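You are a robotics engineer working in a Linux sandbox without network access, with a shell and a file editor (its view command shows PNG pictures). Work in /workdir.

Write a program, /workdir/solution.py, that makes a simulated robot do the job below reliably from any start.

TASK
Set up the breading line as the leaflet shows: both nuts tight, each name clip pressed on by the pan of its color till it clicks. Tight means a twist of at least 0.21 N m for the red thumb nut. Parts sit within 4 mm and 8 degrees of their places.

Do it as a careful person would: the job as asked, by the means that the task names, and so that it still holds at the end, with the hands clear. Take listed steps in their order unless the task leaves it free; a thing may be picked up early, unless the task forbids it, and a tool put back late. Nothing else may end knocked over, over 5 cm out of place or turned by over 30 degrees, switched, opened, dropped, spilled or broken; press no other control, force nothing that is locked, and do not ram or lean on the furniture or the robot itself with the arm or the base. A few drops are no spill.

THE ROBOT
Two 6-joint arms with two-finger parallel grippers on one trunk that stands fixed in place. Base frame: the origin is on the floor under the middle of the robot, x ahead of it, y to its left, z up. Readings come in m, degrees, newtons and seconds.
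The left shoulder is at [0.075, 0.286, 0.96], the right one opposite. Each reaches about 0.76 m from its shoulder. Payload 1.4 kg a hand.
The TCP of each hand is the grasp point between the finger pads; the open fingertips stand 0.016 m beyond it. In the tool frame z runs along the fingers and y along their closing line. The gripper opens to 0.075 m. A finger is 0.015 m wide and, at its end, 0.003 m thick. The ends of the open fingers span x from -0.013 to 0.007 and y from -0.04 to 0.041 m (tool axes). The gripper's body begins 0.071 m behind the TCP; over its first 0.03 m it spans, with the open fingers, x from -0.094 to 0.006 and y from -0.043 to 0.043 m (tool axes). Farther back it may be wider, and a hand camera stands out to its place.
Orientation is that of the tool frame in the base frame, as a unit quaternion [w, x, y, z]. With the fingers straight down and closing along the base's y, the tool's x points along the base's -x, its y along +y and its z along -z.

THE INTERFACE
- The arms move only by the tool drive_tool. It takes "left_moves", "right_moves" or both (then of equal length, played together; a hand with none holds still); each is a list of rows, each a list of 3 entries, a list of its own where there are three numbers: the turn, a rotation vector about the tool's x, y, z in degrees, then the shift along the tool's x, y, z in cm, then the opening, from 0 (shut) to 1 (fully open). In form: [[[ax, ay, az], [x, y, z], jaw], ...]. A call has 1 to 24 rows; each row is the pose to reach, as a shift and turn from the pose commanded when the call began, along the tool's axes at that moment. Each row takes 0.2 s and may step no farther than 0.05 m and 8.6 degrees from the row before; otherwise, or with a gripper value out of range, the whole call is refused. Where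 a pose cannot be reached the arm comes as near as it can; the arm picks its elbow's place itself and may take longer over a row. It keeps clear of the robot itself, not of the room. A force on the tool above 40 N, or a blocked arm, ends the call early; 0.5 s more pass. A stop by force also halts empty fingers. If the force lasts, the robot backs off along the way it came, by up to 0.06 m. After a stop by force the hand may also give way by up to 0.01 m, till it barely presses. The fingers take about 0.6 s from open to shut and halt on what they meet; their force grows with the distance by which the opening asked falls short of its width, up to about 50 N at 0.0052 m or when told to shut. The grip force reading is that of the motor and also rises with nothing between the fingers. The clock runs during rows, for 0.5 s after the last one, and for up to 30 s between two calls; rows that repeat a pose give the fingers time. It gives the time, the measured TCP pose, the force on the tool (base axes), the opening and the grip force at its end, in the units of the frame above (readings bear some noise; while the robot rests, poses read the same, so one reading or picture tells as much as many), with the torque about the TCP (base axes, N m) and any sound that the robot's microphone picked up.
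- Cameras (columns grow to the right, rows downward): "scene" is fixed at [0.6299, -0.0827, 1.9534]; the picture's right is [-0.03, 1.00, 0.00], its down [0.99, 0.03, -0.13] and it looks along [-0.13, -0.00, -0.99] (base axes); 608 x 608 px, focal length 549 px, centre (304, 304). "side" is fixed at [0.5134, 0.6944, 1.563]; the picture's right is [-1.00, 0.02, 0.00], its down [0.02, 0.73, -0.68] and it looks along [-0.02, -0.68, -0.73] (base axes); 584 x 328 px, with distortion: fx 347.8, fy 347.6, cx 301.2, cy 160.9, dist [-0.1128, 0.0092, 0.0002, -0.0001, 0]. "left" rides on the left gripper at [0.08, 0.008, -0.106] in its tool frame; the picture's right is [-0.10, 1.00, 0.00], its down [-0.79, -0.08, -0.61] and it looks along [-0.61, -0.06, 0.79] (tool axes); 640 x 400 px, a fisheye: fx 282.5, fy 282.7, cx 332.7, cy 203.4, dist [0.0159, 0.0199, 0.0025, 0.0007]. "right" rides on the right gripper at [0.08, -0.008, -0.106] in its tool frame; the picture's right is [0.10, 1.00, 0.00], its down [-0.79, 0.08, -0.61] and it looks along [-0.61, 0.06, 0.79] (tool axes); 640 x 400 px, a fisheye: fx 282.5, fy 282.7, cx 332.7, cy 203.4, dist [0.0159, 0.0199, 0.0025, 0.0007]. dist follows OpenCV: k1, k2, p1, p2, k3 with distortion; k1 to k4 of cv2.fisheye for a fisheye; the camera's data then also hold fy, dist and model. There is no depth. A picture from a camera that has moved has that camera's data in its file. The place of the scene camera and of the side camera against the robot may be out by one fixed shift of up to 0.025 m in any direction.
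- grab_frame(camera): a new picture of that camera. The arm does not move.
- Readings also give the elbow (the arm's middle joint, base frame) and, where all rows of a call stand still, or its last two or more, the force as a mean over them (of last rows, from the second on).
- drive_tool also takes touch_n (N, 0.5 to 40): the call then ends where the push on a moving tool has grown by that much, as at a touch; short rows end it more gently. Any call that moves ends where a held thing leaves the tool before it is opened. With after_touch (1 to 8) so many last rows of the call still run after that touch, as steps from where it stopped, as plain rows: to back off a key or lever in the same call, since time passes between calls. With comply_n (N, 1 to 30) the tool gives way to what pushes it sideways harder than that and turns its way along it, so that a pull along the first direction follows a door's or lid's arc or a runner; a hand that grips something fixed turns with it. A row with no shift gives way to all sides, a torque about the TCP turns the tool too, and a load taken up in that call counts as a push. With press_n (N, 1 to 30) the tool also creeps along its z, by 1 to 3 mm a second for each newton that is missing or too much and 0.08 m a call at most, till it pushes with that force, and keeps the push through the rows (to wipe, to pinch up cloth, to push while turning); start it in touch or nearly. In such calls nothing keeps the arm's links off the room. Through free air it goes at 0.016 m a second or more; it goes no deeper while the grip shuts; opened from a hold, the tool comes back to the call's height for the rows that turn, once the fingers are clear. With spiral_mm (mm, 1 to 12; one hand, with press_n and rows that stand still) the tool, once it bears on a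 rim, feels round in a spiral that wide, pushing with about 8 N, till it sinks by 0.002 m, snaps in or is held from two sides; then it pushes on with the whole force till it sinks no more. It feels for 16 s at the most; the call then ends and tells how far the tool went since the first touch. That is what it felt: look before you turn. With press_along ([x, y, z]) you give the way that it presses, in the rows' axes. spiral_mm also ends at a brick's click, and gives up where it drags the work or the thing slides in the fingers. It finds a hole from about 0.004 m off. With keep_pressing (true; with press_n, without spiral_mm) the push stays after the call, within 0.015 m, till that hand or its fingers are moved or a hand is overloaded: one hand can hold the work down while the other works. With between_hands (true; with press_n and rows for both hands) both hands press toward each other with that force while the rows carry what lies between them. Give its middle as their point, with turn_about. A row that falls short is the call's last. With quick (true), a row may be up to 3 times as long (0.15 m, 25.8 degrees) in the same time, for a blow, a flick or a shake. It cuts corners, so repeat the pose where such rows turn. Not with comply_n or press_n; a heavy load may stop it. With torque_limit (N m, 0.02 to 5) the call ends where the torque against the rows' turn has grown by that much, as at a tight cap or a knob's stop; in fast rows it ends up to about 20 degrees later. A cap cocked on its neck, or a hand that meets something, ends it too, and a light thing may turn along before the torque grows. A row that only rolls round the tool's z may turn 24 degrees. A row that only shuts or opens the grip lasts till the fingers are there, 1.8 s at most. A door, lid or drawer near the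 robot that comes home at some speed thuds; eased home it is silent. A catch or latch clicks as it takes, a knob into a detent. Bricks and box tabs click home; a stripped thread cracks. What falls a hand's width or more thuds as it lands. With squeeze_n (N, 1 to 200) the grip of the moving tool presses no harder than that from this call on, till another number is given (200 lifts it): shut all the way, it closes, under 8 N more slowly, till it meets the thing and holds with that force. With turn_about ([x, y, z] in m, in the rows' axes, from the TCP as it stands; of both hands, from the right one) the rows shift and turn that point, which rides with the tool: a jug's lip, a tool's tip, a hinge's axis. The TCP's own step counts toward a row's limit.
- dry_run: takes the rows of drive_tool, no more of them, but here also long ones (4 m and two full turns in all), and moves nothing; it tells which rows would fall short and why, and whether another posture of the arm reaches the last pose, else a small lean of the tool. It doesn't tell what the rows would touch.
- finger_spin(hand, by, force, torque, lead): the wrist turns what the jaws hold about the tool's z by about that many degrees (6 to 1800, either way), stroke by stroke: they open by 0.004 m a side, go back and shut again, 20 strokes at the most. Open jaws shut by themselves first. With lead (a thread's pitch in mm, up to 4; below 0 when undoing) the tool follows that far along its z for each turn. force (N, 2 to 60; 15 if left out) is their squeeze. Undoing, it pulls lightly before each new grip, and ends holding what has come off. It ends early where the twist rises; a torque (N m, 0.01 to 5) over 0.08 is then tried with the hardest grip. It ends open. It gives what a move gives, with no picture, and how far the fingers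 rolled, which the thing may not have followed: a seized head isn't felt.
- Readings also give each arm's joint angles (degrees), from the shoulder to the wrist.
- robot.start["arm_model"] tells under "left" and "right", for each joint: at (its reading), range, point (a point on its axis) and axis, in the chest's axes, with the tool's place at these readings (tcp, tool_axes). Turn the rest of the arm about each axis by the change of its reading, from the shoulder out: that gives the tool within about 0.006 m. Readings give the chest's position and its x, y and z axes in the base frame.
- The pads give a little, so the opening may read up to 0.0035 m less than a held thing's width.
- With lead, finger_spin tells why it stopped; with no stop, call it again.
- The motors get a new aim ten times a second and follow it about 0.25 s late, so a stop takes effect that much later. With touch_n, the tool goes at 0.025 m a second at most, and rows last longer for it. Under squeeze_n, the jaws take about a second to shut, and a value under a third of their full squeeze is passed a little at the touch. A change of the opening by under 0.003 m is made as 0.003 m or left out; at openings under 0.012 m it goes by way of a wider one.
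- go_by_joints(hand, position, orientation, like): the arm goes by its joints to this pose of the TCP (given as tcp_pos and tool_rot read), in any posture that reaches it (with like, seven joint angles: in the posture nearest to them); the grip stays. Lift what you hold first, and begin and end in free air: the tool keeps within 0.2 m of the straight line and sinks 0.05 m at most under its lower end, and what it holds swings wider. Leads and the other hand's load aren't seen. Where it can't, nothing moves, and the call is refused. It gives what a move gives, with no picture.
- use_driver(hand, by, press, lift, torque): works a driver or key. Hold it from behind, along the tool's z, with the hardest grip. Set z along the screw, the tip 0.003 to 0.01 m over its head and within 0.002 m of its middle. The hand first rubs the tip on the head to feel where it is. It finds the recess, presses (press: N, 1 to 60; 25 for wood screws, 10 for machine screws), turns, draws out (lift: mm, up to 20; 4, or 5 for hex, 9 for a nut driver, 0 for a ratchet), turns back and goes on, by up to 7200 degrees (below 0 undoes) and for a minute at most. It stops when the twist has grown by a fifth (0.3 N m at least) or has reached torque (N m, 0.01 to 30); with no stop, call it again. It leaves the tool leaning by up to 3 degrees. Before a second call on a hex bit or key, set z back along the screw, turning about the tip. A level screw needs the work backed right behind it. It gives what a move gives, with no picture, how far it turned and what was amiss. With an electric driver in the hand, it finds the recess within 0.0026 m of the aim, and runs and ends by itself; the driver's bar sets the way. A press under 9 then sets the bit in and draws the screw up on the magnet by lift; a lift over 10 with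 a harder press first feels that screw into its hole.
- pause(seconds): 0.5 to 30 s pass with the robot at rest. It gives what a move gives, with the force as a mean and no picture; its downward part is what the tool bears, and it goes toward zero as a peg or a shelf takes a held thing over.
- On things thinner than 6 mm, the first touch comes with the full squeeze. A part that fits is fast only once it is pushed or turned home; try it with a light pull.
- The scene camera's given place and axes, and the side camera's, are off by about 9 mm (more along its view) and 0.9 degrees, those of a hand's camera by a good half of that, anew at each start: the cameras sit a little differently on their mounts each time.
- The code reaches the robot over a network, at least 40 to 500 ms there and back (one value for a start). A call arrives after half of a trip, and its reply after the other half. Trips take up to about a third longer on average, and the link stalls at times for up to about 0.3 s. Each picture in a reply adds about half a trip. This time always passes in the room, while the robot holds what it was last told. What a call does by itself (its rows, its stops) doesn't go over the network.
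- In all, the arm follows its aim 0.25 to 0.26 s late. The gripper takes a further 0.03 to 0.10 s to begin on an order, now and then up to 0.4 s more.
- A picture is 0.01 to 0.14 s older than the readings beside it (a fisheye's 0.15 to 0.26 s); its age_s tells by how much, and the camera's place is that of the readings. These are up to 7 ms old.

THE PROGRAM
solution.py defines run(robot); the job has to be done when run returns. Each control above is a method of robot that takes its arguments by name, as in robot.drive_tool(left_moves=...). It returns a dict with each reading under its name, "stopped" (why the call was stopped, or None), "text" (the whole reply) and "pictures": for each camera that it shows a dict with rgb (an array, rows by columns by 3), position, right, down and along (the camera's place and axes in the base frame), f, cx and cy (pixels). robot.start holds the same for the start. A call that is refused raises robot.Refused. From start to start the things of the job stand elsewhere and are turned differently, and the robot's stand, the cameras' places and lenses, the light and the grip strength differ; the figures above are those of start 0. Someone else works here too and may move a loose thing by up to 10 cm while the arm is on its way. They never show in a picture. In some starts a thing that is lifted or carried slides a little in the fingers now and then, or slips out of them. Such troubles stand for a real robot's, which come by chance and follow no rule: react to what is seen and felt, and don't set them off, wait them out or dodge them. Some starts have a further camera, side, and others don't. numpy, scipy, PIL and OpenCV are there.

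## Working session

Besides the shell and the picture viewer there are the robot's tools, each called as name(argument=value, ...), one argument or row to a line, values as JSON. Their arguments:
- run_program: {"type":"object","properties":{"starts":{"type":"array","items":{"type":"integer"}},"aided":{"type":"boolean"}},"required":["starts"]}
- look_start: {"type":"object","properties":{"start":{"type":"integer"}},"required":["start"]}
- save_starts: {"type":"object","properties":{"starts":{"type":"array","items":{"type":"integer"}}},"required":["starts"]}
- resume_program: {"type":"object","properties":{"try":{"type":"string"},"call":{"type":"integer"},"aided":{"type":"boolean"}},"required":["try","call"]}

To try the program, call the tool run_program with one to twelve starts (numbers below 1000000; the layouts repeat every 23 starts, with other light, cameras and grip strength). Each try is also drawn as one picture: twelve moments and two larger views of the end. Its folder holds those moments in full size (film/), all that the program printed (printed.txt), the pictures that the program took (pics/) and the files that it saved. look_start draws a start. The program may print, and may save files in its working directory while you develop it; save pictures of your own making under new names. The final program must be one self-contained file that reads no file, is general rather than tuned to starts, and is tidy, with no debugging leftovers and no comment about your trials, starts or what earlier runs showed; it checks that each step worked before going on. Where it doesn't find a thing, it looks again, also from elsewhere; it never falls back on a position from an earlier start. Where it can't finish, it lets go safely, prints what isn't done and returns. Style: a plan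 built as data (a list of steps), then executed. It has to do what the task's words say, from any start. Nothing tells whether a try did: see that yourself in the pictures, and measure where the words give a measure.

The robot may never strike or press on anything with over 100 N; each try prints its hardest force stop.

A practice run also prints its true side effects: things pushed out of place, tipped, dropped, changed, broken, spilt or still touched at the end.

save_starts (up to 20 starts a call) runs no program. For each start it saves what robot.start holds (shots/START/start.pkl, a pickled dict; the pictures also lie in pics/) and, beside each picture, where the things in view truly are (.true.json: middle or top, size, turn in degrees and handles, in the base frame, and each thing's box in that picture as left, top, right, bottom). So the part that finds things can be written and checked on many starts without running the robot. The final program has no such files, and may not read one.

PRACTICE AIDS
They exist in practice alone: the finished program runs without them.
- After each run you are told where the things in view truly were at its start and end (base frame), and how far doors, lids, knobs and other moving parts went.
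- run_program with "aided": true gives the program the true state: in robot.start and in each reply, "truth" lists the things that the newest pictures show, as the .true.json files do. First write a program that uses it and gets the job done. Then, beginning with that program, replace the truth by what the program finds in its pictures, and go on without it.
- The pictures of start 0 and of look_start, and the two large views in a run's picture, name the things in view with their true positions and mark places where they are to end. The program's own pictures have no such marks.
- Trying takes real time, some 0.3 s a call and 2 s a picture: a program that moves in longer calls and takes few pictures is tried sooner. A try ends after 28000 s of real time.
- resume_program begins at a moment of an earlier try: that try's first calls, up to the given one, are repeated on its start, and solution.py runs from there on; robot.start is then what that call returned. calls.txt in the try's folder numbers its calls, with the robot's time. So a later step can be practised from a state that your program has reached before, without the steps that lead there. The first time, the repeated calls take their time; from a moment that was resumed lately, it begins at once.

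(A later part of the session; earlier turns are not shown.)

```bash
cd /workdir && cat src/k_choose.py src/j_terrain.py
```

```text
# ---------------------------------------------------------------- choosing arms, grasps and places

FINGER_ROOM, RELEASE_ROOM = 0.012, 0.007
HANDLING_COST, TOWING_COST, MISHAP_COST = 4, 2, 3
# Where a part can stand on the frame's deck for a while: x, y, yaw and a cost.
DECK_SPOTS = {GUARD: [(x, y * step, yaw, abs(y)) for x, step in ((-143, 35), (-52.5, 60), (52.5, 60), (175, 60))
                      for y in (-1, 0, 1) for yaw in (-90, 90)],
              NUT: [(x, -94, 0, 2) for x in (-52.5, 52.5)]}
STROKE_HEADINGS, STROKE_PITCHES = np.arange(-270, 270, 6), (0, 15, 28, 35, 41, 46, 50)
STROKE_HEIGHT, STROKE_OPENING, LONGEST_STROKE = 0.016, 0.037, 90
STROKES = np.array([[hand_pose(EZ * STROKE_HEIGHT, heading, pitch) for heading in STROKE_HEADINGS]
                    for pitch in STROKE_PITCHES])
FRICTION_RADIUS = 0.19
# The robot's own body ends at this x and z; balls about the hand keep clear of it.
BODY_EDGE = np.array([0.166, 0.851])
HAND_BALLS = np.array([[-0.044, 0, -0.055, 0.065], [-0.044, 0, -0.122, 0.052], [0.08, 0, -0.106, 0.015]])

Way = collections.namedtuple("Way", "cost arm grasp twist spot")
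Tow = collections.namedtuple("Tow", "arm grasp shift frames blockers")


def reach_cost(arm, tools):
    """How awkward it is for the arm to come down to each of the poses; infinite where it cannot."""
    balls = placed(tools, HAND_BALLS[:, :3])[..., ::2]
    apart = (length(np.maximum(balls - BODY_EDGE, 0)) - HAND_BALLS[:, 3]).min(-1)
    cost = np.where(apart > 0.018, np.exp(3 - apart / 0.01), np.inf)
    for height in (0, 0.04):
        joints, spare = arm.joints_for(tools + np.outer((0, 0, height, 0), (0, 0, 0, 1)))
        room = np.minimum(joints - JOINT_RANGE[:, 0], JOINT_RANGE[:, 1] - joints).min(-1)
        room = np.minimum(room, joints[..., 1] + 30)
        cost = cost + np.where((spare > 0.004) & (room > 5), np.exp(1 - spare / 0.012) + np.exp(1 - room / 8), np.inf)
    return cost


def clearance_cost(terrain, tools, openings):
    """How tight it is around the gripper and its camera's view at each of the poses; infinite where it would touch."""
    openings = np.broadcast_to(np.minimum(openings, FULL_OPENING) / MM, tools.shape[:-2]).round().ravel()
    flat, cost = tools.reshape(-1, 4, 4), np.full(len(openings), np.inf)
    for opening, first in itertools.product(set(openings), range(0, len(flat), 1000)):
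        clear = first + np.flatnonzero(openings[first:first + 1000] == opening)
        for extra, price in enumerate((3, 1.2, 0.4, 0)):
            clear = clear[terrain.headroom(flat[clear], hand_cloud(opening), extra) > 0.5 * MM]
            cost[clear] = price
    return (cost + 3 * (terrain.headroom(flat, SIGHT_LINE) < 0)).reshape(tools.shape[:-2])


def tool_costs(arms, terrain, tools, openings, wanted=True):
    """For each arm, the cost of having its hand at each of the poses."""
    costs = np.where(wanted, [reach_cost(arm, tools) for arm in arms], np.inf)
    usable = np.isfinite(costs).any(0)
    costs[:, usable] += clearance_cost(terrain, tools[usable], np.broadcast_to(openings, usable.shape)[usable])
    return costs


def finger_room(twist):
    return FINGER_ROOM + np.abs(twist) * 0.6 * MM


def terrain_later(world, part, frame):
    """The terrain by the time of a part's turn, with the frame at this pose and the seats before it taken."""
    earlier = itertools.takewhile(lambda seat: part.name not in seat.names, SEATS)
    things = [(seat.kind.shape, frame @ seat.pose) for seat in earlier] + [(FRAME.shape, frame)]
    return Terrain(things + [(other.shape, other.pose) for other in world.loose() if other is not part])


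def pick_costs(world, part, terrain=None):
    """The cost of taking a part from where it is, by arm, grasp and twist."""
    kind, twists = part.kind, np.array(TWISTS)
    tools = part.pose @ kind.approaches
    turned = tools @ np.linalg.inv(kind.grasps)[:, None]
    free = world.floor_room(turned, part) > 0
    free &= (kind.period > 0) & (part.carrier is None)
    openings = kind.widths[:, None] + finger_room(twists)
    costs = tool_costs(world.arms, terrain or world.terrain(), tools, openings, free | (twists == 0))
    mishaps = np.array([part.mishaps[arm.hand] for arm in world.arms])
    return costs + (kind.costs + MISHAP_COST * mishaps)[..., None] + np.abs(twists) / 6


def seat_costs(world, seat, frame, also=()):
    """The cost of letting a part go at a seat, by arm and grasp, were the frame at this pose and more seats taken."""
    kind, shift = seat.kind, frame @ inverse(world.frame.pose)
    terrain = Terrain([(other.shape, shift @ other.pose) for other in [world.frame] + world.seated()]
                      + [(other.kind.shape, frame @ other.pose) for other in also])
    costs = tool_costs(world.arms, terrain, frame @ seat.goals[:, None] @ kind.grasps, kind.widths + seat.room)
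    return kind.any_turn((costs + seat.prices[:, None]).min(1)) + seat.steepness


def free_spots(world, part, tow):
    """Poses where a part could stand for a while: as they are now, as they are after a tow, and their costs."""
    places = np.vstack(GROUND[::6, ::6])
    spots = np.array([flat_pose(0, 0, yaw) for yaw in range(0, part.kind.period or 1, 30)])[:, None].repeat(len(places), 1)
    spots[..., :2, 3] = places
    room = world.floor_room(spots, part, tow.frames if tow else ())
    free = (room > 0.008) & (world.overhang(spots, part) < 0)
    now = later = spots[free]
    costs = 2.5 * np.exp(-room[free] / 0.02)
    terrain, sole = world.terrain(part), (part.kind.footprint + 0.012 * EZ, np.full(len(part.kind.footprint), 4))
    for x, y, yaw, cost in DECK_SPOTS.get(part.kind, ()):
        at = flat_pose(x * MM, y * MM, yaw, DECK * MM)
        if terrain.headroom(world.frame.pose @ at, sole) > 0 and not (tow and abs(gap(at, FRAME.grasps[tow.grasp])[0]) < 0.08):
            later = np.vstack([later, [(tow.frames[-1] if tow else world.frame.pose) @ at]])
            now, costs = np.vstack([now, [world.frame.pose @ at]]), np.r_[costs, cost]
    return now, later, costs + 2 * length(now[:, :2, 3] - part.pose[:2, 3]) + HANDLING_COST


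def best_way(world, costs, spot=None):
    arm, grasp, twist = np.unravel_index(costs.argmin(), costs.shape)
    return Way(costs.min(), world.arms[arm], grasp, twist, spot)


def way_by_spot(world, part, picks, seats, tow=None):
    """The best way to a spot from which the part can go on to its seat, after the tow if there is one."""
    kind, openings = part.kind, part.kind.widths + FINGER_ROOM
    now, later, costs = free_spots(world, part, tow)
    terrains = world.terrain(part), terrain_later(world, part, tow.frames[-1]) if tow else world.terrain(part)

    def totals(down, up):
        up = up + kind.costs
        onward = np.minimum((up + seats[:, None]).min((0, 2)), up.min((0, 2)) + 5 * HANDLING_COST)
        return kind.any_turn(down), onward + (kind.any_turn(down) + picks.min(-1)[:, None]).min((0, 2))

    best = Way(np.inf, None, 0, 0, None)
    if len(now):
        reaches = [np.array([reach_cost(arm, at[:, None] @ kind.grasps) for arm in world.arms]) for at in (now, later)]
        bounds = costs + totals(*reaches)[1]
        for batch in np.array_split(bounds.argsort(), len(now) // 30 + 1)[:12]:
            if bounds[batch[0]] >= best.cost:
                break
            down, total = totals(*[tool_costs(world.arms, terrain, at[batch, None] @ kind.grasps, openings)
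                                   for terrain, at in zip(terrains, (now, later))])
            k = (total + costs[batch]).argmin()
            way = best_way(world, picks + down[:, k, :, None], now[batch[k]])._replace(cost=total[k] + costs[batch[k]])
            best = min(best, way, key=lambda way: way.cost)
    return best


def way_to_seat(world, part, seat):
    """The best way for a part toward its seat: straight there, or to a spot where it is taken anew."""
    picks, seats = pick_costs(world, part), seat_costs(world, seat, world.frame.pose)
    ways = [best_way(world, picks + seats[..., None])]
    if np.isfinite(picks.min()) and ways[0].cost > picks.min() + seats.min() + HANDLING_COST + 2:
        ways.append(way_by_spot(world, part, picks + part.moves ** 2, seats))
    return min(ways, key=lambda way: way.cost)


def hindrance(world, seat, empty):
    """How much harder the other empty seats get to reach once this one is taken."""
    costs = [[min(seat_costs(world, other, world.frame.pose, also).min(), 30) for also in ([seat], [])]
             for other in empty if other is not seat]
    return sum(after - before for after, before in costs)


def stroke_costs(costs):
    """From the costs along STROKE_HEADINGS, those of strokes by their first heading and their span."""
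    spans = np.arange(3, LONGEST_STROKE // 6 + 1)
    sums = np.cumsum(np.minimum(costs, 1e4), -1)
    first = np.arange(len(STROKE_HEADINGS) - spans[-1] - 1)
    means = (sums[..., first[:, None] + spans + 1] - sums[..., first[:, None]]) / (spans + 1)
    return means + 55 / spans, first + 1, spans


@functools.cache
def seat_tools():
    """For each seat, the hand's poses there in the frame's axes, with their costs among the parts before it."""
    frame, found = flat_pose(0.5, 0, 0), []
    things = [(FRAME.shape, frame)]
    for seat in SEATS:
        terrain, kind = Terrain(things), seat.kind
        tools = seat.goals[:, None] @ kind.grasps
        costs = clearance_cost(terrain, frame @ tools, kind.widths + seat.room) + seat.prices[:, None]
        costs += kind.costs + seat.steepness
        found.append((tools[costs < costs.min() + 16], costs[costs < costs.min() + 16]))
        if kind is NUT:
            tools = seat.pose @ STROKES
            found.append((tools, clearance_cost(terrain, frame @ tools, STROKE_OPENING)))
        things.append((kind.shape, frame @ seat.pose))
    return found


def working_costs(world, frames):
    """How awkward all the seats are to reach with the frame at each of these poses."""
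    total = 0
    for tools, costs in seat_tools():
        clear = np.isfinite(costs)
        reach = np.full((len(world.arms), len(frames), *costs.shape), np.inf)
        reach[:, :, clear] = [reach_cost(arm, frames[:, None] @ tools[clear]) + costs[clear] for arm in world.arms]
        if costs.ndim > 1:
            reach = stroke_costs(reach)[0]
        total = total + np.minimum(np.moveaxis(reach, 1, 0).reshape(len(frames), -1).min(1), 40)
    return total


def towed(frame, point, shift):
    """The frame's poses while a point of it is drawn along a straight way; it swings in behind that point."""
    frames, count = [], max(1, round(float(length(shift)) / 0.015))
    for _ in range(count):
        lever = frame[:3, :3] @ (point - (*FRAME.outline.mean(1), 0))
        swing = np.cross(lever, shift / count)[2] / (FRICTION_RADIUS ** 2 + length(lever[:2]) ** 2)
        frame = nudge(frame @ pose(point), np.r_[shift / count, 0, 0, swing]) @ pose(-point)
        frames.append(frame)
    return np.array(frames)


def tows_from(world, grips, point, longest, fixed):
    """The tows that the best of some grips at one point of the frame allow, each with its cost."""
    frame, loose = world.frame.pose, world.loose()
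    own = np.flatnonzero(np.isfinite(grips).any(0))
    for reach, angle in itertools.product(np.arange(0.03, longest, 0.02), range(130, 231, 10)):
        shift = rot_z(angle) @ EX * reach
        costs = grips[:, own] + [reach_cost(arm, pose(shift) @ frame @ FRAME.grasps[own]) for arm in world.arms]
        arm, grasp = np.unravel_index(costs.argmin(), costs.shape)
        frames = towed(frame, point, shift)
        overhang = world.overhang(frames[-1], world.frame)
        if costs.min() < 12 and overhang < 0.03:
            gaps = np.array([outside(FRAME, placed(np.linalg.inv(frames) @ part.pose, part.kind.footprint)[..., :2]).min()
                             for part in loose])
            blockers = [part for part, room in zip(loose, gaps) if room < 0.004 + 0.04 * reach]
            cost = TOWING_COST + 0.5 * costs.min() + 10 * reach + np.exp(-gaps.clip(0) / 0.012).sum()
            cost += max(overhang - 0.012, 0) / 0.01
            cost += sum(1000 if part in fixed else HANDLING_COST * (0.3 + part.kind.face_height / 0.05) for part in blockers)
            yield cost, Tow(world.arms[arm], own[grasp], shift, frames, blockers)


def hemmed_in(world, frame):
    """The loose parts that would get much harder to take with the frame at this pose."""
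    return [part for part in world.loose()
            if outside(FRAME, apply(inverse(frame) @ part.pose, part.kind.footprint)[:, :2]).min() < 0.07
            and pick_costs(world, part, terrain_later(world, part, frame)).min() > pick_costs(world, part).min() + 6]


def choose_tow(world, fixed):
    """How best to draw the frame to where all its seats are in reach, if at all. Parts in fixed stay.
    A frame that can be held in few places is first drawn only a little nearer."""
    grips = tool_costs(world.arms, world.terrain(), world.frame.pose @ FRAME.grasps, FRAME.widths + FINGER_ROOM)
    grips = np.where(grips + FRAME.costs < 12, grips + FRAME.costs, np.inf)
    points = (FRAME.grasps @ inverse(PINCH))[:, :3, 3].round(4)
    usable = np.unique(points[np.isfinite(grips).any(0)], axis=0)
    options = [option for point in usable for option in
               tows_from(world, np.where((points == point).all(1), grips, np.inf), point, 0.26 if len(usable) > 6 else 0.1, fixed)]
    poses = [world.frame.pose] + [tow.frames[-1] for _, tow in options]
    keys = np.round([[at[0, 3] / 0.015, at[1, 3] / 0.04, yaw_of(at) / 6] for at in poses])
    _, first, same = np.unique(keys, axis=0, return_index=True, return_inverse=True)
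    totals = 2 * working_costs(world, np.array(poses)[first])[same.ravel()] + ([0] + [cost for cost, _ in options])
    if totals.argmin() == 0:
        return None
    tow = options[totals.argmin() - 1][1]
    tow.blockers.extend(part for part in hemmed_in(world, tow.frames[-1]) if part not in tow.blockers + fixed)
    tow.blockers.sort(key=lambda part: part.kind is GUARD)
    return tow


# ---------------------------------------------------------------- keeping the hand clear

MARGINS = (1, 2, 3, 5, 7, 10, 14, 20)
TERRAIN_ORIGIN, TERRAIN_SIZE = np.array([-0.1, -0.95]), (1200, 1900)


def cells_of(points):
    cells = ((points[..., :2] - TERRAIN_ORIGIN) / MM + 0.5).astype(np.int32)
    return cells.clip(0, np.subtract(TERRAIN_SIZE, 1))


def paint(image, points, value):
    """Fills the convex hull of points on a map with cells of 1 mm."""
    return cv2.fillConvexPoly(image, cv2.convexHull(cells_of(points)[:, ::-1].astype(np.int32)), value)


def placed(poses, points):
    """The points at each of the poses."""
    return points @ np.swapaxes(poses[..., :3, :3], -1, -2) + poses[..., None, :3, 3]


class Terrain:
    """The height of what stands on the table, grown sideways by each of the margins."""

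    def __init__(self, things):
        tops = []
        for shape, at in things:
            solids = [list(itertools.product(*box)) for box in np.stack([shape.low, shape.high], -1)]
            solids += [np.vstack([ring(x, y, z, radius) for z in ends]) for x, y, radius, *ends in shape.posts]
            tops += [apply(at, corners) for corners in solids]
        heights = np.full(TERRAIN_SIZE, TABLE, np.float32)
        for corners in sorted(tops, key=lambda corners: corners[:, 2].max()):
            paint(heights, corners, float(corners[:, 2].max()))
        self.layers = []
        for step in np.diff((0, *MARGINS)):
            heights = cv2.dilate(heights, cv2.getStructuringElement(cv2.MORPH_ELLIPSE, (2 * step + 1,) * 2))
            self.layers.append(heights)
        self.layers = np.array(self.layers)

    def headroom(self, poses, cloud, extra=0):
        """For each pose, how high a cloud stays over the terrain, with its margins so many levels wider."""
        points, levels = placed(poses, cloud[0]), cloud[1]
        cells = cells_of(points)
        ground = self.layers[np.minimum(levels + extra, len(MARGINS) - 1), cells[..., 0], cells[..., 1]]
        return (points[..., 2] - ground - levels * MM).min(-1)


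SIGHT_LINE = np.linspace((0.018, 0, -0.017), (0.068, 0, -0.089), 25), np.zeros(25, int)


@functools.cache
def hand_cloud(opening_mm):
    """Points on the gripper and its camera, with the level of margin that each needs."""
    pieces = [*gripper_pieces(opening_mm * MM), *(np.array(list(itertools.product(*box))) * MM for box in CAMERA)]
    points = np.vstack([fill(corners, count) for corners, count in zip(pieces, (6, 4, 4, 3) * 2 + (7, 4, 3, 4))])
    points = points[np.unique((points / 0.003).round(), axis=0, return_index=True)[1]]
    return points, np.digitize(-points[:, 2], np.array([0, 15, 35, 55]) * MM)
```

```bash
cd /workdir && cat src/i_world.py src/h_find.py src/g_parts.py
```

```text
# ---------------------------------------------------------------- what is where

SURVEYED = spread(3, 0.3, 0.2, 2)
RESTING = spread(0.25, 0.05, 0.03, 0.12)
SLIPPING = spread(0.1, 0.4, 0.3, 0.2)
SEEN, WELL_SEEN, IN_VIEW = 0.3, 0.55, 12


class Part(Body):
    def __init__(self, name, kind, colour):
        super().__init__(name, kind.shape, None, SURVEYED)
        self.kind, self.colour = kind, colour
        self.holder = self.in_hand = self.seat = self.taken_from = None
        self.tight, self.moves = False, 0
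        self.mishaps = {hand: np.zeros(len(kind.grasps)) for hand in SIDE}
        if kind is not FRAME:
            self.cov[6:, 6:] = np.diag((0.5 * MM / np.abs(kind.shape.bounds).max(0)) ** 2)

    def loosen(self, slide, pivot):
        """Sets the doubt about a held part to how far it may have slid and pivoted between the pads."""
        tool = self.pose @ inverse(self.in_hand)
        lever = self.pose[:3, 3] - (tool @ inverse(PINCH))[:3, 3]
        axes, wobble = tool[:3, :3].T, self.kind.wobble
        ways = np.block([[axes, 0 * axes], [np.cross(axes, lever), axes]])
        ways *= np.r_[np.array([slide, 0.4, slide]) * MM, np.array([wobble, pivot, wobble]) * DEG][:, None]
        self.doubt(ways.T @ ways)

    @property
    def missing(self):
        """Whether the last picture had the part's place in view, and did not show it there."""
        return self.seen > IN_VIEW and self.agreement < SEEN

    def confirm(self, in_view=False):
        if self.missing or in_view and self.seen <= IN_VIEW:
            raise Trouble(f"the {self.name} is not where it was expected")


class World:
    """The parts' poses, kept up to date from the scene camera and the hands' cameras."""

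    def __init__(self, robot):
        self.robot = robot
        self.parts = {name: Part(name, kind, colour) for name, kind, colour in PARTS}
        self.frame = self.parts["frame"]
        self.scene_camera = self.leaflet = self.table = None
        self.troubled = False
        self.arms = [Arm(robot, hand) for hand in SIDE]

    def seated(self):
        return [part for part in self.parts.values() if part.seat]

    def loose(self):
        """The parts that stand on the table, but for the frame."""
        return [part for part in self.parts.values() if not part.carrier and part is not self.frame]

    def things(self, without=None):
        things = [(part.shape, part.pose) for part in self.parts.values() if part is not without and not part.holder]
        return things + [(LEAFLET, self.leaflet @ pose((0, -0.04, 0)))]

    def terrain(self, without=None):
        return Terrain(self.things(without))

    def floor_room(self, poses, part, frames=()):
        """How far a part at each of the poses would be from other things, and from the frame at further poses."""
        free = np.ones(TERRAIN_SIZE, np.uint8)
        for shape, at in self.things(without=part) + [(FRAME.shape, at) for at in frames]:
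            paint(free, apply(at, shape.points), 0)
        cells = cells_of(placed(poses, part.kind.footprint))
        return cv2.distanceTransform(free, cv2.DIST_L2, 3)[cells[..., 0], cells[..., 1]].min(-1) * MM

    def overhang(self, poses, part):
        """How far a part at each of the poses would stand out beyond where the table is known to be."""
        points = placed(poses, part.kind.footprint)[..., :2]
        return np.maximum(self.table[0] - points, points - self.table[1]).max((-1, -2))

    def outline_table(self):
        """The table is known to lie under the parts and between them."""
        points = np.vstack([apply(part.pose, part.kind.footprint) for part in self.parts.values()])
        self.table = np.array([points.min(0), points.max(0)])[:, :2]

    def move_frame(self, to):
        shift = to @ inverse(self.frame.pose)
        for part in self.parts.values():
            if part is self.frame or part.carrier == "frame":
                part.pose = shift @ part.pose

    def scene_view(self):
        return View(self.robot.grab_frame(camera="scene")["pictures"]["scene"])

    def survey(self):
        """Finds all parts in the scene camera's picture, and by their sizes that camera's height."""
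        view = self.scene_view()
        self.frame.pose, _, camera = Chart(view, view.stated).find(FRAME, STEEL, [], TABLE, spread(0, 20, 0, 0))
        chart = Chart(view, camera)
        self.leaflet = chart.find_leaflet(self.frame.pose).pose
        self.find_loose(chart)
        for part in self.parts.values():
            part.doubt(spread(8, 0.2, 0.1, 2))
        fit = Fit(view, camera, np.diag(spread(0, 6, 0.4, 0) ** 2), list(self.parts.values())).solve()
        self.scene_camera = fit.camera
        for part in self.parts.values():
            part.doubt(SURVEYED)
        self.frame.doubt(RESTING)
        self.outline_table()

    def find_loose(self, chart):
        others = [(LEAFLET, self.leaflet)] + [(part.shape, part.pose) for part in self.parts.values() if part not in self.loose()]
        for part in self.loose():
            found, part.mark, _ = chart.find(part.kind, part.colour, others)
            if part.kind is GUARD and part.pose is not None and found[:3, 0] @ part.pose[:3, 0] < 0:
                found = GUARD.turned_round(found)
            if part.pose is None or part.mark > 0.35 and not part.kind.alike(found, part.pose):
                part.pose = found
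            part.doubt(SURVEYED)
            others.append((part.shape, part.pose))

    def survey_again(self):
        """Finds the frame and the loose parts anew, since any of them may have been moved."""
        view = self.scene_view()
        chart = Chart(view, self.scene_camera)
        self.frame.doubt(spread(8, 0.2, 0.1, 4))
        Fit(view, self.scene_camera, np.zeros((6, 6)), [part for part in self.parts.values() if part not in self.loose()]).solve(True)
        if self.frame.agreement < SEEN:
            self.move_frame(chart.find(FRAME, STEEL, [])[0])
        self.frame.doubt(SURVEYED)
        self.find_loose(chart)

    def look(self, arm, target=None):
        """Updates the arm's true pose and the parts' from a picture of the hand's camera.
        With a target the fit searches widely, and for that part once more if it is not well seen."""
        view = arm.picture()
        mask_gripper(view, arm.mount, arm.opening)
        camera, cov, _ = arm.camera_belief()
        bodies = [part for part in self.parts.values() if part.holder in (None, arm)]
        for part in bodies:
            part.cov[:6, :6] += np.diag((SLIPPING if part.holder else RESTING) ** 2)
            if part.holder:
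                part.move_to(camera @ inverse(arm.mount) @ part.in_hand)
        fit = Fit(view, camera, cov, bodies).solve(search=target is not None)
        arm.learn_camera(fit.camera, fit.cov[:6, :6])
        if target and target is not self.frame and target.agreement < WELL_SEEN:
            self.look_closer(fit, target, target.pose)
        if arm.load:
            arm.load.in_hand = inverse(arm.tool) @ arm.load.pose
        return fit

    def look_closer(self, fit, part, start):
        """Searches a picture for one part, far around a pose. Tells whether that fits clearly better."""
        trial = copy.copy(part)
        trial.pose, trial.cov, trial.carrier = start, part.cov.copy(), None
        if part.holder:
            trial.loosen(4, 8)
        else:
            trial.doubt(spread(6, 3, 3, 6) if part.carrier else spread(8, 0.3, 0.2, 8))
        Fit(fit.view, fit.camera, np.zeros((6, 6)), [trial], [body for body in fit.bodies if body is not part]).solve(True)
        better = trial.agreement > part.agreement + 0.08 and trial.seen > 0.6 * part.seen
        if better:
            vars(part).update(vars(trial), carrier=part.carrier)
        return better


# ---------------------------------------------------------------- finding parts anywhere on the table

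CELL = 0.003
GROUND = np.stack(np.meshgrid(np.arange(0.17, 0.95, CELL), np.arange(-0.8, 0.8, CELL), indexing="ij"), -1)


def outside(kind, points):
    """How far points, given in a part's own x and y, lie outside its outline."""
    if kind.period == 0:
        return length(points) - kind.outline[0, 1]
    return np.maximum(kind.outline[:, 0] - points, points - kind.outline[:, 1]).max(-1)


def likeness(tints, colour):
    """From 0 to 1, how well tints agree with a colour."""
    brightness, chroma, wanted = tints[..., 0], tints[..., 1:], np.array(colour[1:])
    if length(wanted) < 0.1:
        return np.clip(brightness / (0.6 * colour[0]) - 0.3, 0, 1) * np.exp(-(length(chroma - wanted) / 0.16) ** 2)
    along = chroma @ unit(wanted)
    across = length(chroma - along[..., None] * unit(wanted))
    return np.clip(1.6 * along / length(wanted) - 0.2, 0, 1) * np.exp(-(across / (0.3 * along.clip(0.2))) ** 2)


class Chart:
    """A picture redrawn as seen from above, to search for parts by their colour and outline."""

    def __init__(self, view, camera):
        self.view, self.camera = view, camera
        colours, shown = self.layer(TABLE)
        middle = shown & (np.abs(GROUND[..., 0] - 0.58) < 0.2) & (np.abs(GROUND[..., 1]) < 0.6)
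        self.table = np.median(colours[middle], 0)

    def layer(self, height):
        return self.view.from_above(self.camera, np.dstack([GROUND, np.full(GROUND.shape[:2], height)]))

    def tints(self, height):
        colours, shown = self.layer(height)
        red, green, blue = np.moveaxis(np.log((colours.clip(0) + 4) / (self.table + 4)), -1, 0)
        return np.dstack([(red + green + blue) / 3, red - green, green - blue]) * shown[..., None]

    def covered(self, shape, at, height):
        """Which cells of the layer at this height a part covers in the picture."""
        eye, points = self.camera[:3, 3], apply(at, shape.points)
        spots = eye[:2] + (points[:, :2] - eye[:2]) * ((eye[2] - height) / (eye[2] - points[:, 2:]))
        cells = ((spots - GROUND[0, 0]) / CELL).round().astype(np.int32)[:, ::-1]
        return cv2.fillConvexPoly(np.zeros(GROUND.shape[:2], np.uint8), cv2.convexHull(cells), 1) > 0

    def candidates(self, kind, colour, floor, others, count=4):
        """Likely poses of a part that stands at this height, the best first, each with its score."""
        height = floor + kind.face_height
        tints = self.tints(height)
        free = ~np.any([self.covered(*other, height) for other in others] + [tints[..., 0] == 0], 0)
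        inner = (likeness(tints, colour) * free).astype(np.float32)
        strange = (1 - np.exp(-(length(tints * (0.3, 1, 1)) / 0.15) ** 2)) * free
        outer = np.maximum(inner, 0.5 * strange).astype(np.float32)
        bands = [(inner, -1, 0, 1), (outer, 0.003, 0.014, -1)]
        if kind is CUP:
            glint = (tints[..., 0] * free).astype(np.float32)
            bands = [(glint, -0.004, 0.001, 2), (glint, -0.012, -0.005, -1), (glint, 0.003, 0.008, -1),
                     (strange.astype(np.float32), -1, 0.02, -1)]
        half = int(length(np.abs(kind.outline).max(1)) / CELL) + 8
        cells = np.stack(np.mgrid[-half:half + 1, -half:half + 1], -1) * CELL
        yaws = np.arange(0, max(kind.period, 1), 6 if half > 45 else 12)
        scores = np.zeros((len(yaws), *inner.shape), np.float32)
        for score, yaw in zip(scores, yaws):
            beyond = outside(kind, cells @ rot_z(yaw)[:2, :2])
            for image, low, high, weight in bands:
                band = ((beyond > low) & (beyond <= high)).astype(np.float32)
                score += cv2.filter2D(image, -1, band * (weight / band.sum()), borderType=cv2.BORDER_CONSTANT)
        best, found = scores.max(0), []
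        for _ in range(count):
            cell = np.unravel_index(best.argmax(), best.shape)
            found.append((flat_pose(*GROUND[cell], yaws[scores[:, cell[0], cell[1]].argmax()], floor), best[cell]))
            best[length(GROUND - GROUND[cell]) < 0.03] = -9
        return found

    def find(self, kind, colour, others, floor=TABLE, camera_doubt=np.zeros(6)):
        """The best fit of a part among its candidates: its pose, a mark of up to 1, and the camera's pose."""
        results, found = [], self.candidates(kind, colour, floor, others)
        for at, score in found:
            if score < found[0][1] - 0.3:
                break
            for start in [at, kind.turned_round(at)][:1 + (kind.period == 360)]:
                body = Body("part", kind.shape, start, spread(5, 0.3, 0.2, 5 * (kind.period > 0)))
                fit = Fit(self.view, self.camera, np.diag(camera_doubt ** 2), [body]).solve(search=True)
                results.append((body.pose, 0.7 * body.agreement + 0.3 * score, fit.camera))
        return max(results, key=lambda result: result[1])

    def find_leaflet(self, frame):
        """The leaflet, which stands somewhere behind the frame, by its outline."""
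        x, y = apply(frame, (*FRAME.outline.mean(1), 0))[:2]
        starts = itertools.product((0.19, 0.25), (-0.12, 0, 0.12), (-102, -90, -78))
        sheets = [Body("leaflet", LEAFLET, flat_pose(x + ahead, y + aside, yaw), spread(25, 1, 0.7, 4))
                  for ahead, aside, yaw in starts]
        return max(sheets, key=lambda sheet: Fit(self.view, self.camera, np.zeros((6, 6)), [sheet]).solve(True).score)


# ---------------------------------------------------------------- the parts (mm, from the middle of the foot)

DECK, FLOOR = 58, 5
WINDOWS = (-105, 0, 105)
STUD_X, STUD_Y, STUD_TOP = 110, 98, 76
RIB_Y, RIB_TOP = -98, 63.5
CUP_HOLE = (187.5, 30)


def frame_shape():
    deck = (DECK - 2.6, DECK)
    cuts = [-165] + [x + side * 45.6 for x in WINDOWS for side in (-1, 1)] + [220]
    boxes = [(-165, 220, -115, -73.5, *deck), (-165, 220, 73.5, 118, *deck), (-165, 220, -115, 118, 2.3, FLOOR)]
    boxes += [(x0, x1, -74, 74, *deck) for x0, x1 in zip(cuts[::2], cuts[1::2])]
    boxes += [(x, x + 2.7, -115, 118, 3, DECK - 1) for x in (-165, 217.3)]
    boxes += [(x - 15, x + 15, RIB_Y - 3.75, RIB_Y + 3.75, DECK - 1, RIB_TOP) for x in WINDOWS]
    studs = [(x, STUD_Y, 3.7, DECK, STUD_TOP) for x in (-STUD_X, STUD_X)]
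    return Shape(boxes, studs, [ring(*CUP_HOLE, DECK, 21)], spacing=4)


def guard_shape():
    holes = [ring(x, 0, 5, 4.8, 12) for x in (-STUD_X, STUD_X)]
    return Shape([(-140, 140, -15.5, 19.5, 0, 5), (-85, 85, 4.3, 8.3, 1, 75)], lines=holes, spacing=3)


def pan_shape():
    rims = [[(x * 50.5, y * 78, z) for x, y in ((-1, -1), (1, -1), (1, 1), (-1, 1), (-1, -1))] for z in (48, 50)]
    blocks = [(-38.5, 38.5, -66, 66, 0, 2)]
    for side in (-1, 1):
        for inner, outer, z in ((0, 8, (48, 50)), (-1, 1, (25, 48)), (-5, -3.5, (0, 25))):
            blocks += [(*sorted((side * (42.5 + inner), side * (42.5 + outer))), -70 - outer, 70 + outer, *z),
                       (-42.5 - outer, 42.5 + outer, *sorted((side * (70 + inner), side * (70 + outer))), *z)]
    return Shape(lines=rims + rounded(42.5, 70, 50, 8) + rounded(39.2, 66.6, 0, 8), blocks=blocks, spacing=3)


def grid_shape(bars, half):
    boxes = [(x - half, x + half, -60, 60, 9, 12) for x in np.linspace(half - 33.3, 33.3 - half, bars)]
    for side in (-1, 1):
        boxes += [(-33, 33, side * 52 - 2, side * 52 + 2, 4, 9), (-2, 2, *sorted((side * 36, side * 57.5)), 9, 42)]
    return Shape(boxes, spacing=3)


def bridge_shape():
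    return Shape([(-16.5, 16.5, -60, 60, 10.5, 13.5), (-16.5, -14, -60, 60, 0, 12.5),
                  (14, 16.5, -60, 60, 0, 12.5), (-2, 2, -20, 20, 12.5, 30)])


def leaflet_shape():
    sheet = [[(x * 210, y * 134, y * 265) for x, y in ((-1, 0), (1, 0), (1, 1), (-1, 1), (-1, 0))]]
    return Shape(lines=sheet, blocks=[(-210, 210, 27 * k + 27, 195, 0, 53 * k + 53) for k in range(5)], spacing=6)


PINCH = pose((0, 0, -0.009))
PITCHES = (-25, -12, 0, 10, 20, 28, 35, 41, 46, 50, 54, 59, 65, 72)
# Fingers that shut askew on a part turn it their way; that takes one which is out of square reach.
TWISTS = (0, -15, 15, -30, 30)


def hand_pose(point, heading, pitch):
    """The tool's pose when its fingertips pinch at a point, close level and lean toward a heading."""
    return pose(point, rot_z(heading) @ rot_y(-pitch) @ FINGERS_DOWN) @ PINCH


class Kind:
    """What alike parts share.
    face: the rectangle (x0, x1, y0, y1) and the height that show from above.
    period: the turn in degrees that leaves the part the same, 0 for a round one.
    holds: where the fingers may pinch it (x, y, z), the heading along its faces there, its width, a cost.
    wobble: by how many degrees it may sit askew between the pads."""

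    def __init__(self, shape, face, period, holds, squeeze=200, wobble=1.5):
        self.shape, self.period, self.squeeze, self.wobble = shape, period, squeeze, wobble
        self.outline, self.face_height = np.reshape(face[:4], (2, 2)) * MM, face[4] * MM
        self.footprint = np.array(list(itertools.product(*np.linspace(*self.outline.T, 13).T, [0])))
        self.turns = np.array([pose(rotation=rot_z(angle)) for angle in range(0, 360, period or 15)])
        ways = [([hand_pose(np.multiply(point, MM), heading + flip + twist, pitch) for twist in TWISTS],
                 width * MM, cost + (pitch / 40) ** 2 + max(0, pitch - 50) / 4)
                for *point, heading, width, cost in holds for flip in (0, 180) for pitch in PITCHES]
        self.approaches, self.widths, self.costs = map(np.array, zip(*ways))
        self.grasps, self.pitches = self.approaches[:, 0], np.resize(PITCHES, len(ways))
        turned = (self.turns[:, None] @ self.grasps).reshape(len(self.turns), -1, 16)
        self.twins = np.array([length(rows[:, None] - turned[0]).argmin(1) for rows in turned])

    def turned_round(self, at):
        """The pose at which the part has the same outline, but faces the other way."""
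        middle = pose((*self.outline.mean(1), 0))
        return at @ middle @ pose(rotation=rot_z(180)) @ inverse(middle)

    def alike(self, at, other):
        """Whether the part's outline is much the same at two poses."""
        askew = abs(wrap(yaw_of(at) - yaw_of(other), 180)) if self.period else 0
        return length(gap(at, other)[:3]) < 0.008 and askew < 6

    def kinship(self, grasp):
        """From 0 to 1, how much each grasp is like this one."""
        apart = self.grasps - self.grasps[grasp]
        return np.exp(-(length(apart[:, :3, 3]) / 0.04) ** 2 - (apart[:, :3, :3] ** 2).sum((1, 2)))

    def any_turn(self, costs):
        """Costs by grasp, where each of the turns that leave the part the same will do."""
        return costs[..., self.twins].min(-2)


FRAME = Kind(frame_shape(), (-165, 220, -115, 120, DECK), 360,
             [(x, y, DECK - 2, 90, 14, abs(x - 27) / 50) for x in (-52.5, 52.5) for y in (-52, -35, 35, 52)]
             + [(x, y, DECK - 2, 0, width, 0.5) for x in (-80, -20, 22, 80, 128) for y, width in ((-94.25, 41.5), (95.75, 44.5))])
GUARD = Kind(guard_shape(), (-140, 140, -15.5, 19.5, 5), 360,
             [(x, 6.25, 62, 0, 3.5, abs(x) / 60) for x in range(-60, 61, 20)], wobble=0.7)
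NUT = Kind(Shape(posts=[(0, 0, 13.8, 4.7, 16), (0, 0, 9.4, 0, 4.7)], lines=[ring(0, 0, 16, 4.4, 12)]), (-14, 14, -14, 14, 14), 0,
           [(0, 0, 11.5, heading, 28, 0) for heading in range(0, 180, 15)])
PAN = Kind(pan_shape(), (-50.5, 50.5, -78, 78, 50), 180,
           [(x, y, 48, 90, 8, abs(y) / 50) for x in (-46.5, 46.5) for y in (-48, -24, 0, 24, 48)]
           + [(x, y, 48, 0, 8, 0.8 + abs(x) / 50) for x in (-22, 0, 22) for y in (-74, 74)], wobble=3)
TABS = [(0, y, 34, heading, width, cost) for y in (-46, 46) for heading, width, cost in ((90, 4, 0), (0, 21.5, 1))]
SIFTER = Kind(grid_shape(9, 2.5), (-33, 33, -60, 60, 12), 180, TABS)
DRAINER = Kind(grid_shape(5, 1.7), (-33, 33, -60, 60, 12), 180, TABS)
BRIDGE = Kind(bridge_shape(), (-16.5, 16.5, -60, 60, 12), 180, [(0, 0, 25, 90, 4, 0), (0, 0, 25, 0, 40, 1.5)])
CLIP = Kind(Shape([(-26, 26, -10, 10, 0, 14)]), (-26, 26, -10, 10, 12), 180,
            [(0, 0, 11.5, 0, 20, 0), (0, 0, 11.5, 90, 52, 0.5)])
CUP = Kind(Shape(posts=[(0, 0, 19.5, 0, 85)], lines=[ring(0, 0, 85, 17.5)], spacing=3), (-20, 20, -20, 20, 85), 0,
           [(0, 0, 70, heading, 39, 0) for heading in range(0, 180, 15)], 25)
LEAFLET = leaflet_shape()

# Colours against the table's, as logarithms: brightness, red over green, green over blue.
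STEEL, WHITE, YELLOW, ORANGE = (0.55, 0, 0), (0.7, 0.02, 0.04), (0.3, 0.18, 0.9), (0.3, 0.5, 0.4)
RED, GREEN, BLUE, PURPLE = (0.05, 0.72, 0.08), (0.14, -0.4, 0.35), (-0.13, -0.33, -0.37), (-0.07, 0.2, -0.3)

PARTS = [("frame", FRAME, STEEL), ("white pan", PAN, WHITE), ("yellow pan", PAN, YELLOW),
         ("orange pan", PAN, ORANGE), ("guard", GUARD, STEEL), ("sifting grid", SIFTER, BLUE),
         ("draining grid", DRAINER, PURPLE), ("bridge 1", BRIDGE, GREEN), ("bridge 2", BRIDGE, GREEN),
         ("nut 1", NUT, RED), ("nut 2", NUT, RED), ("egg clip", CLIP, YELLOW), ("crumbs clip", CLIP, ORANGE),
         ("starch clip", CLIP, WHITE), ("cup", CUP, STEEL)]
```

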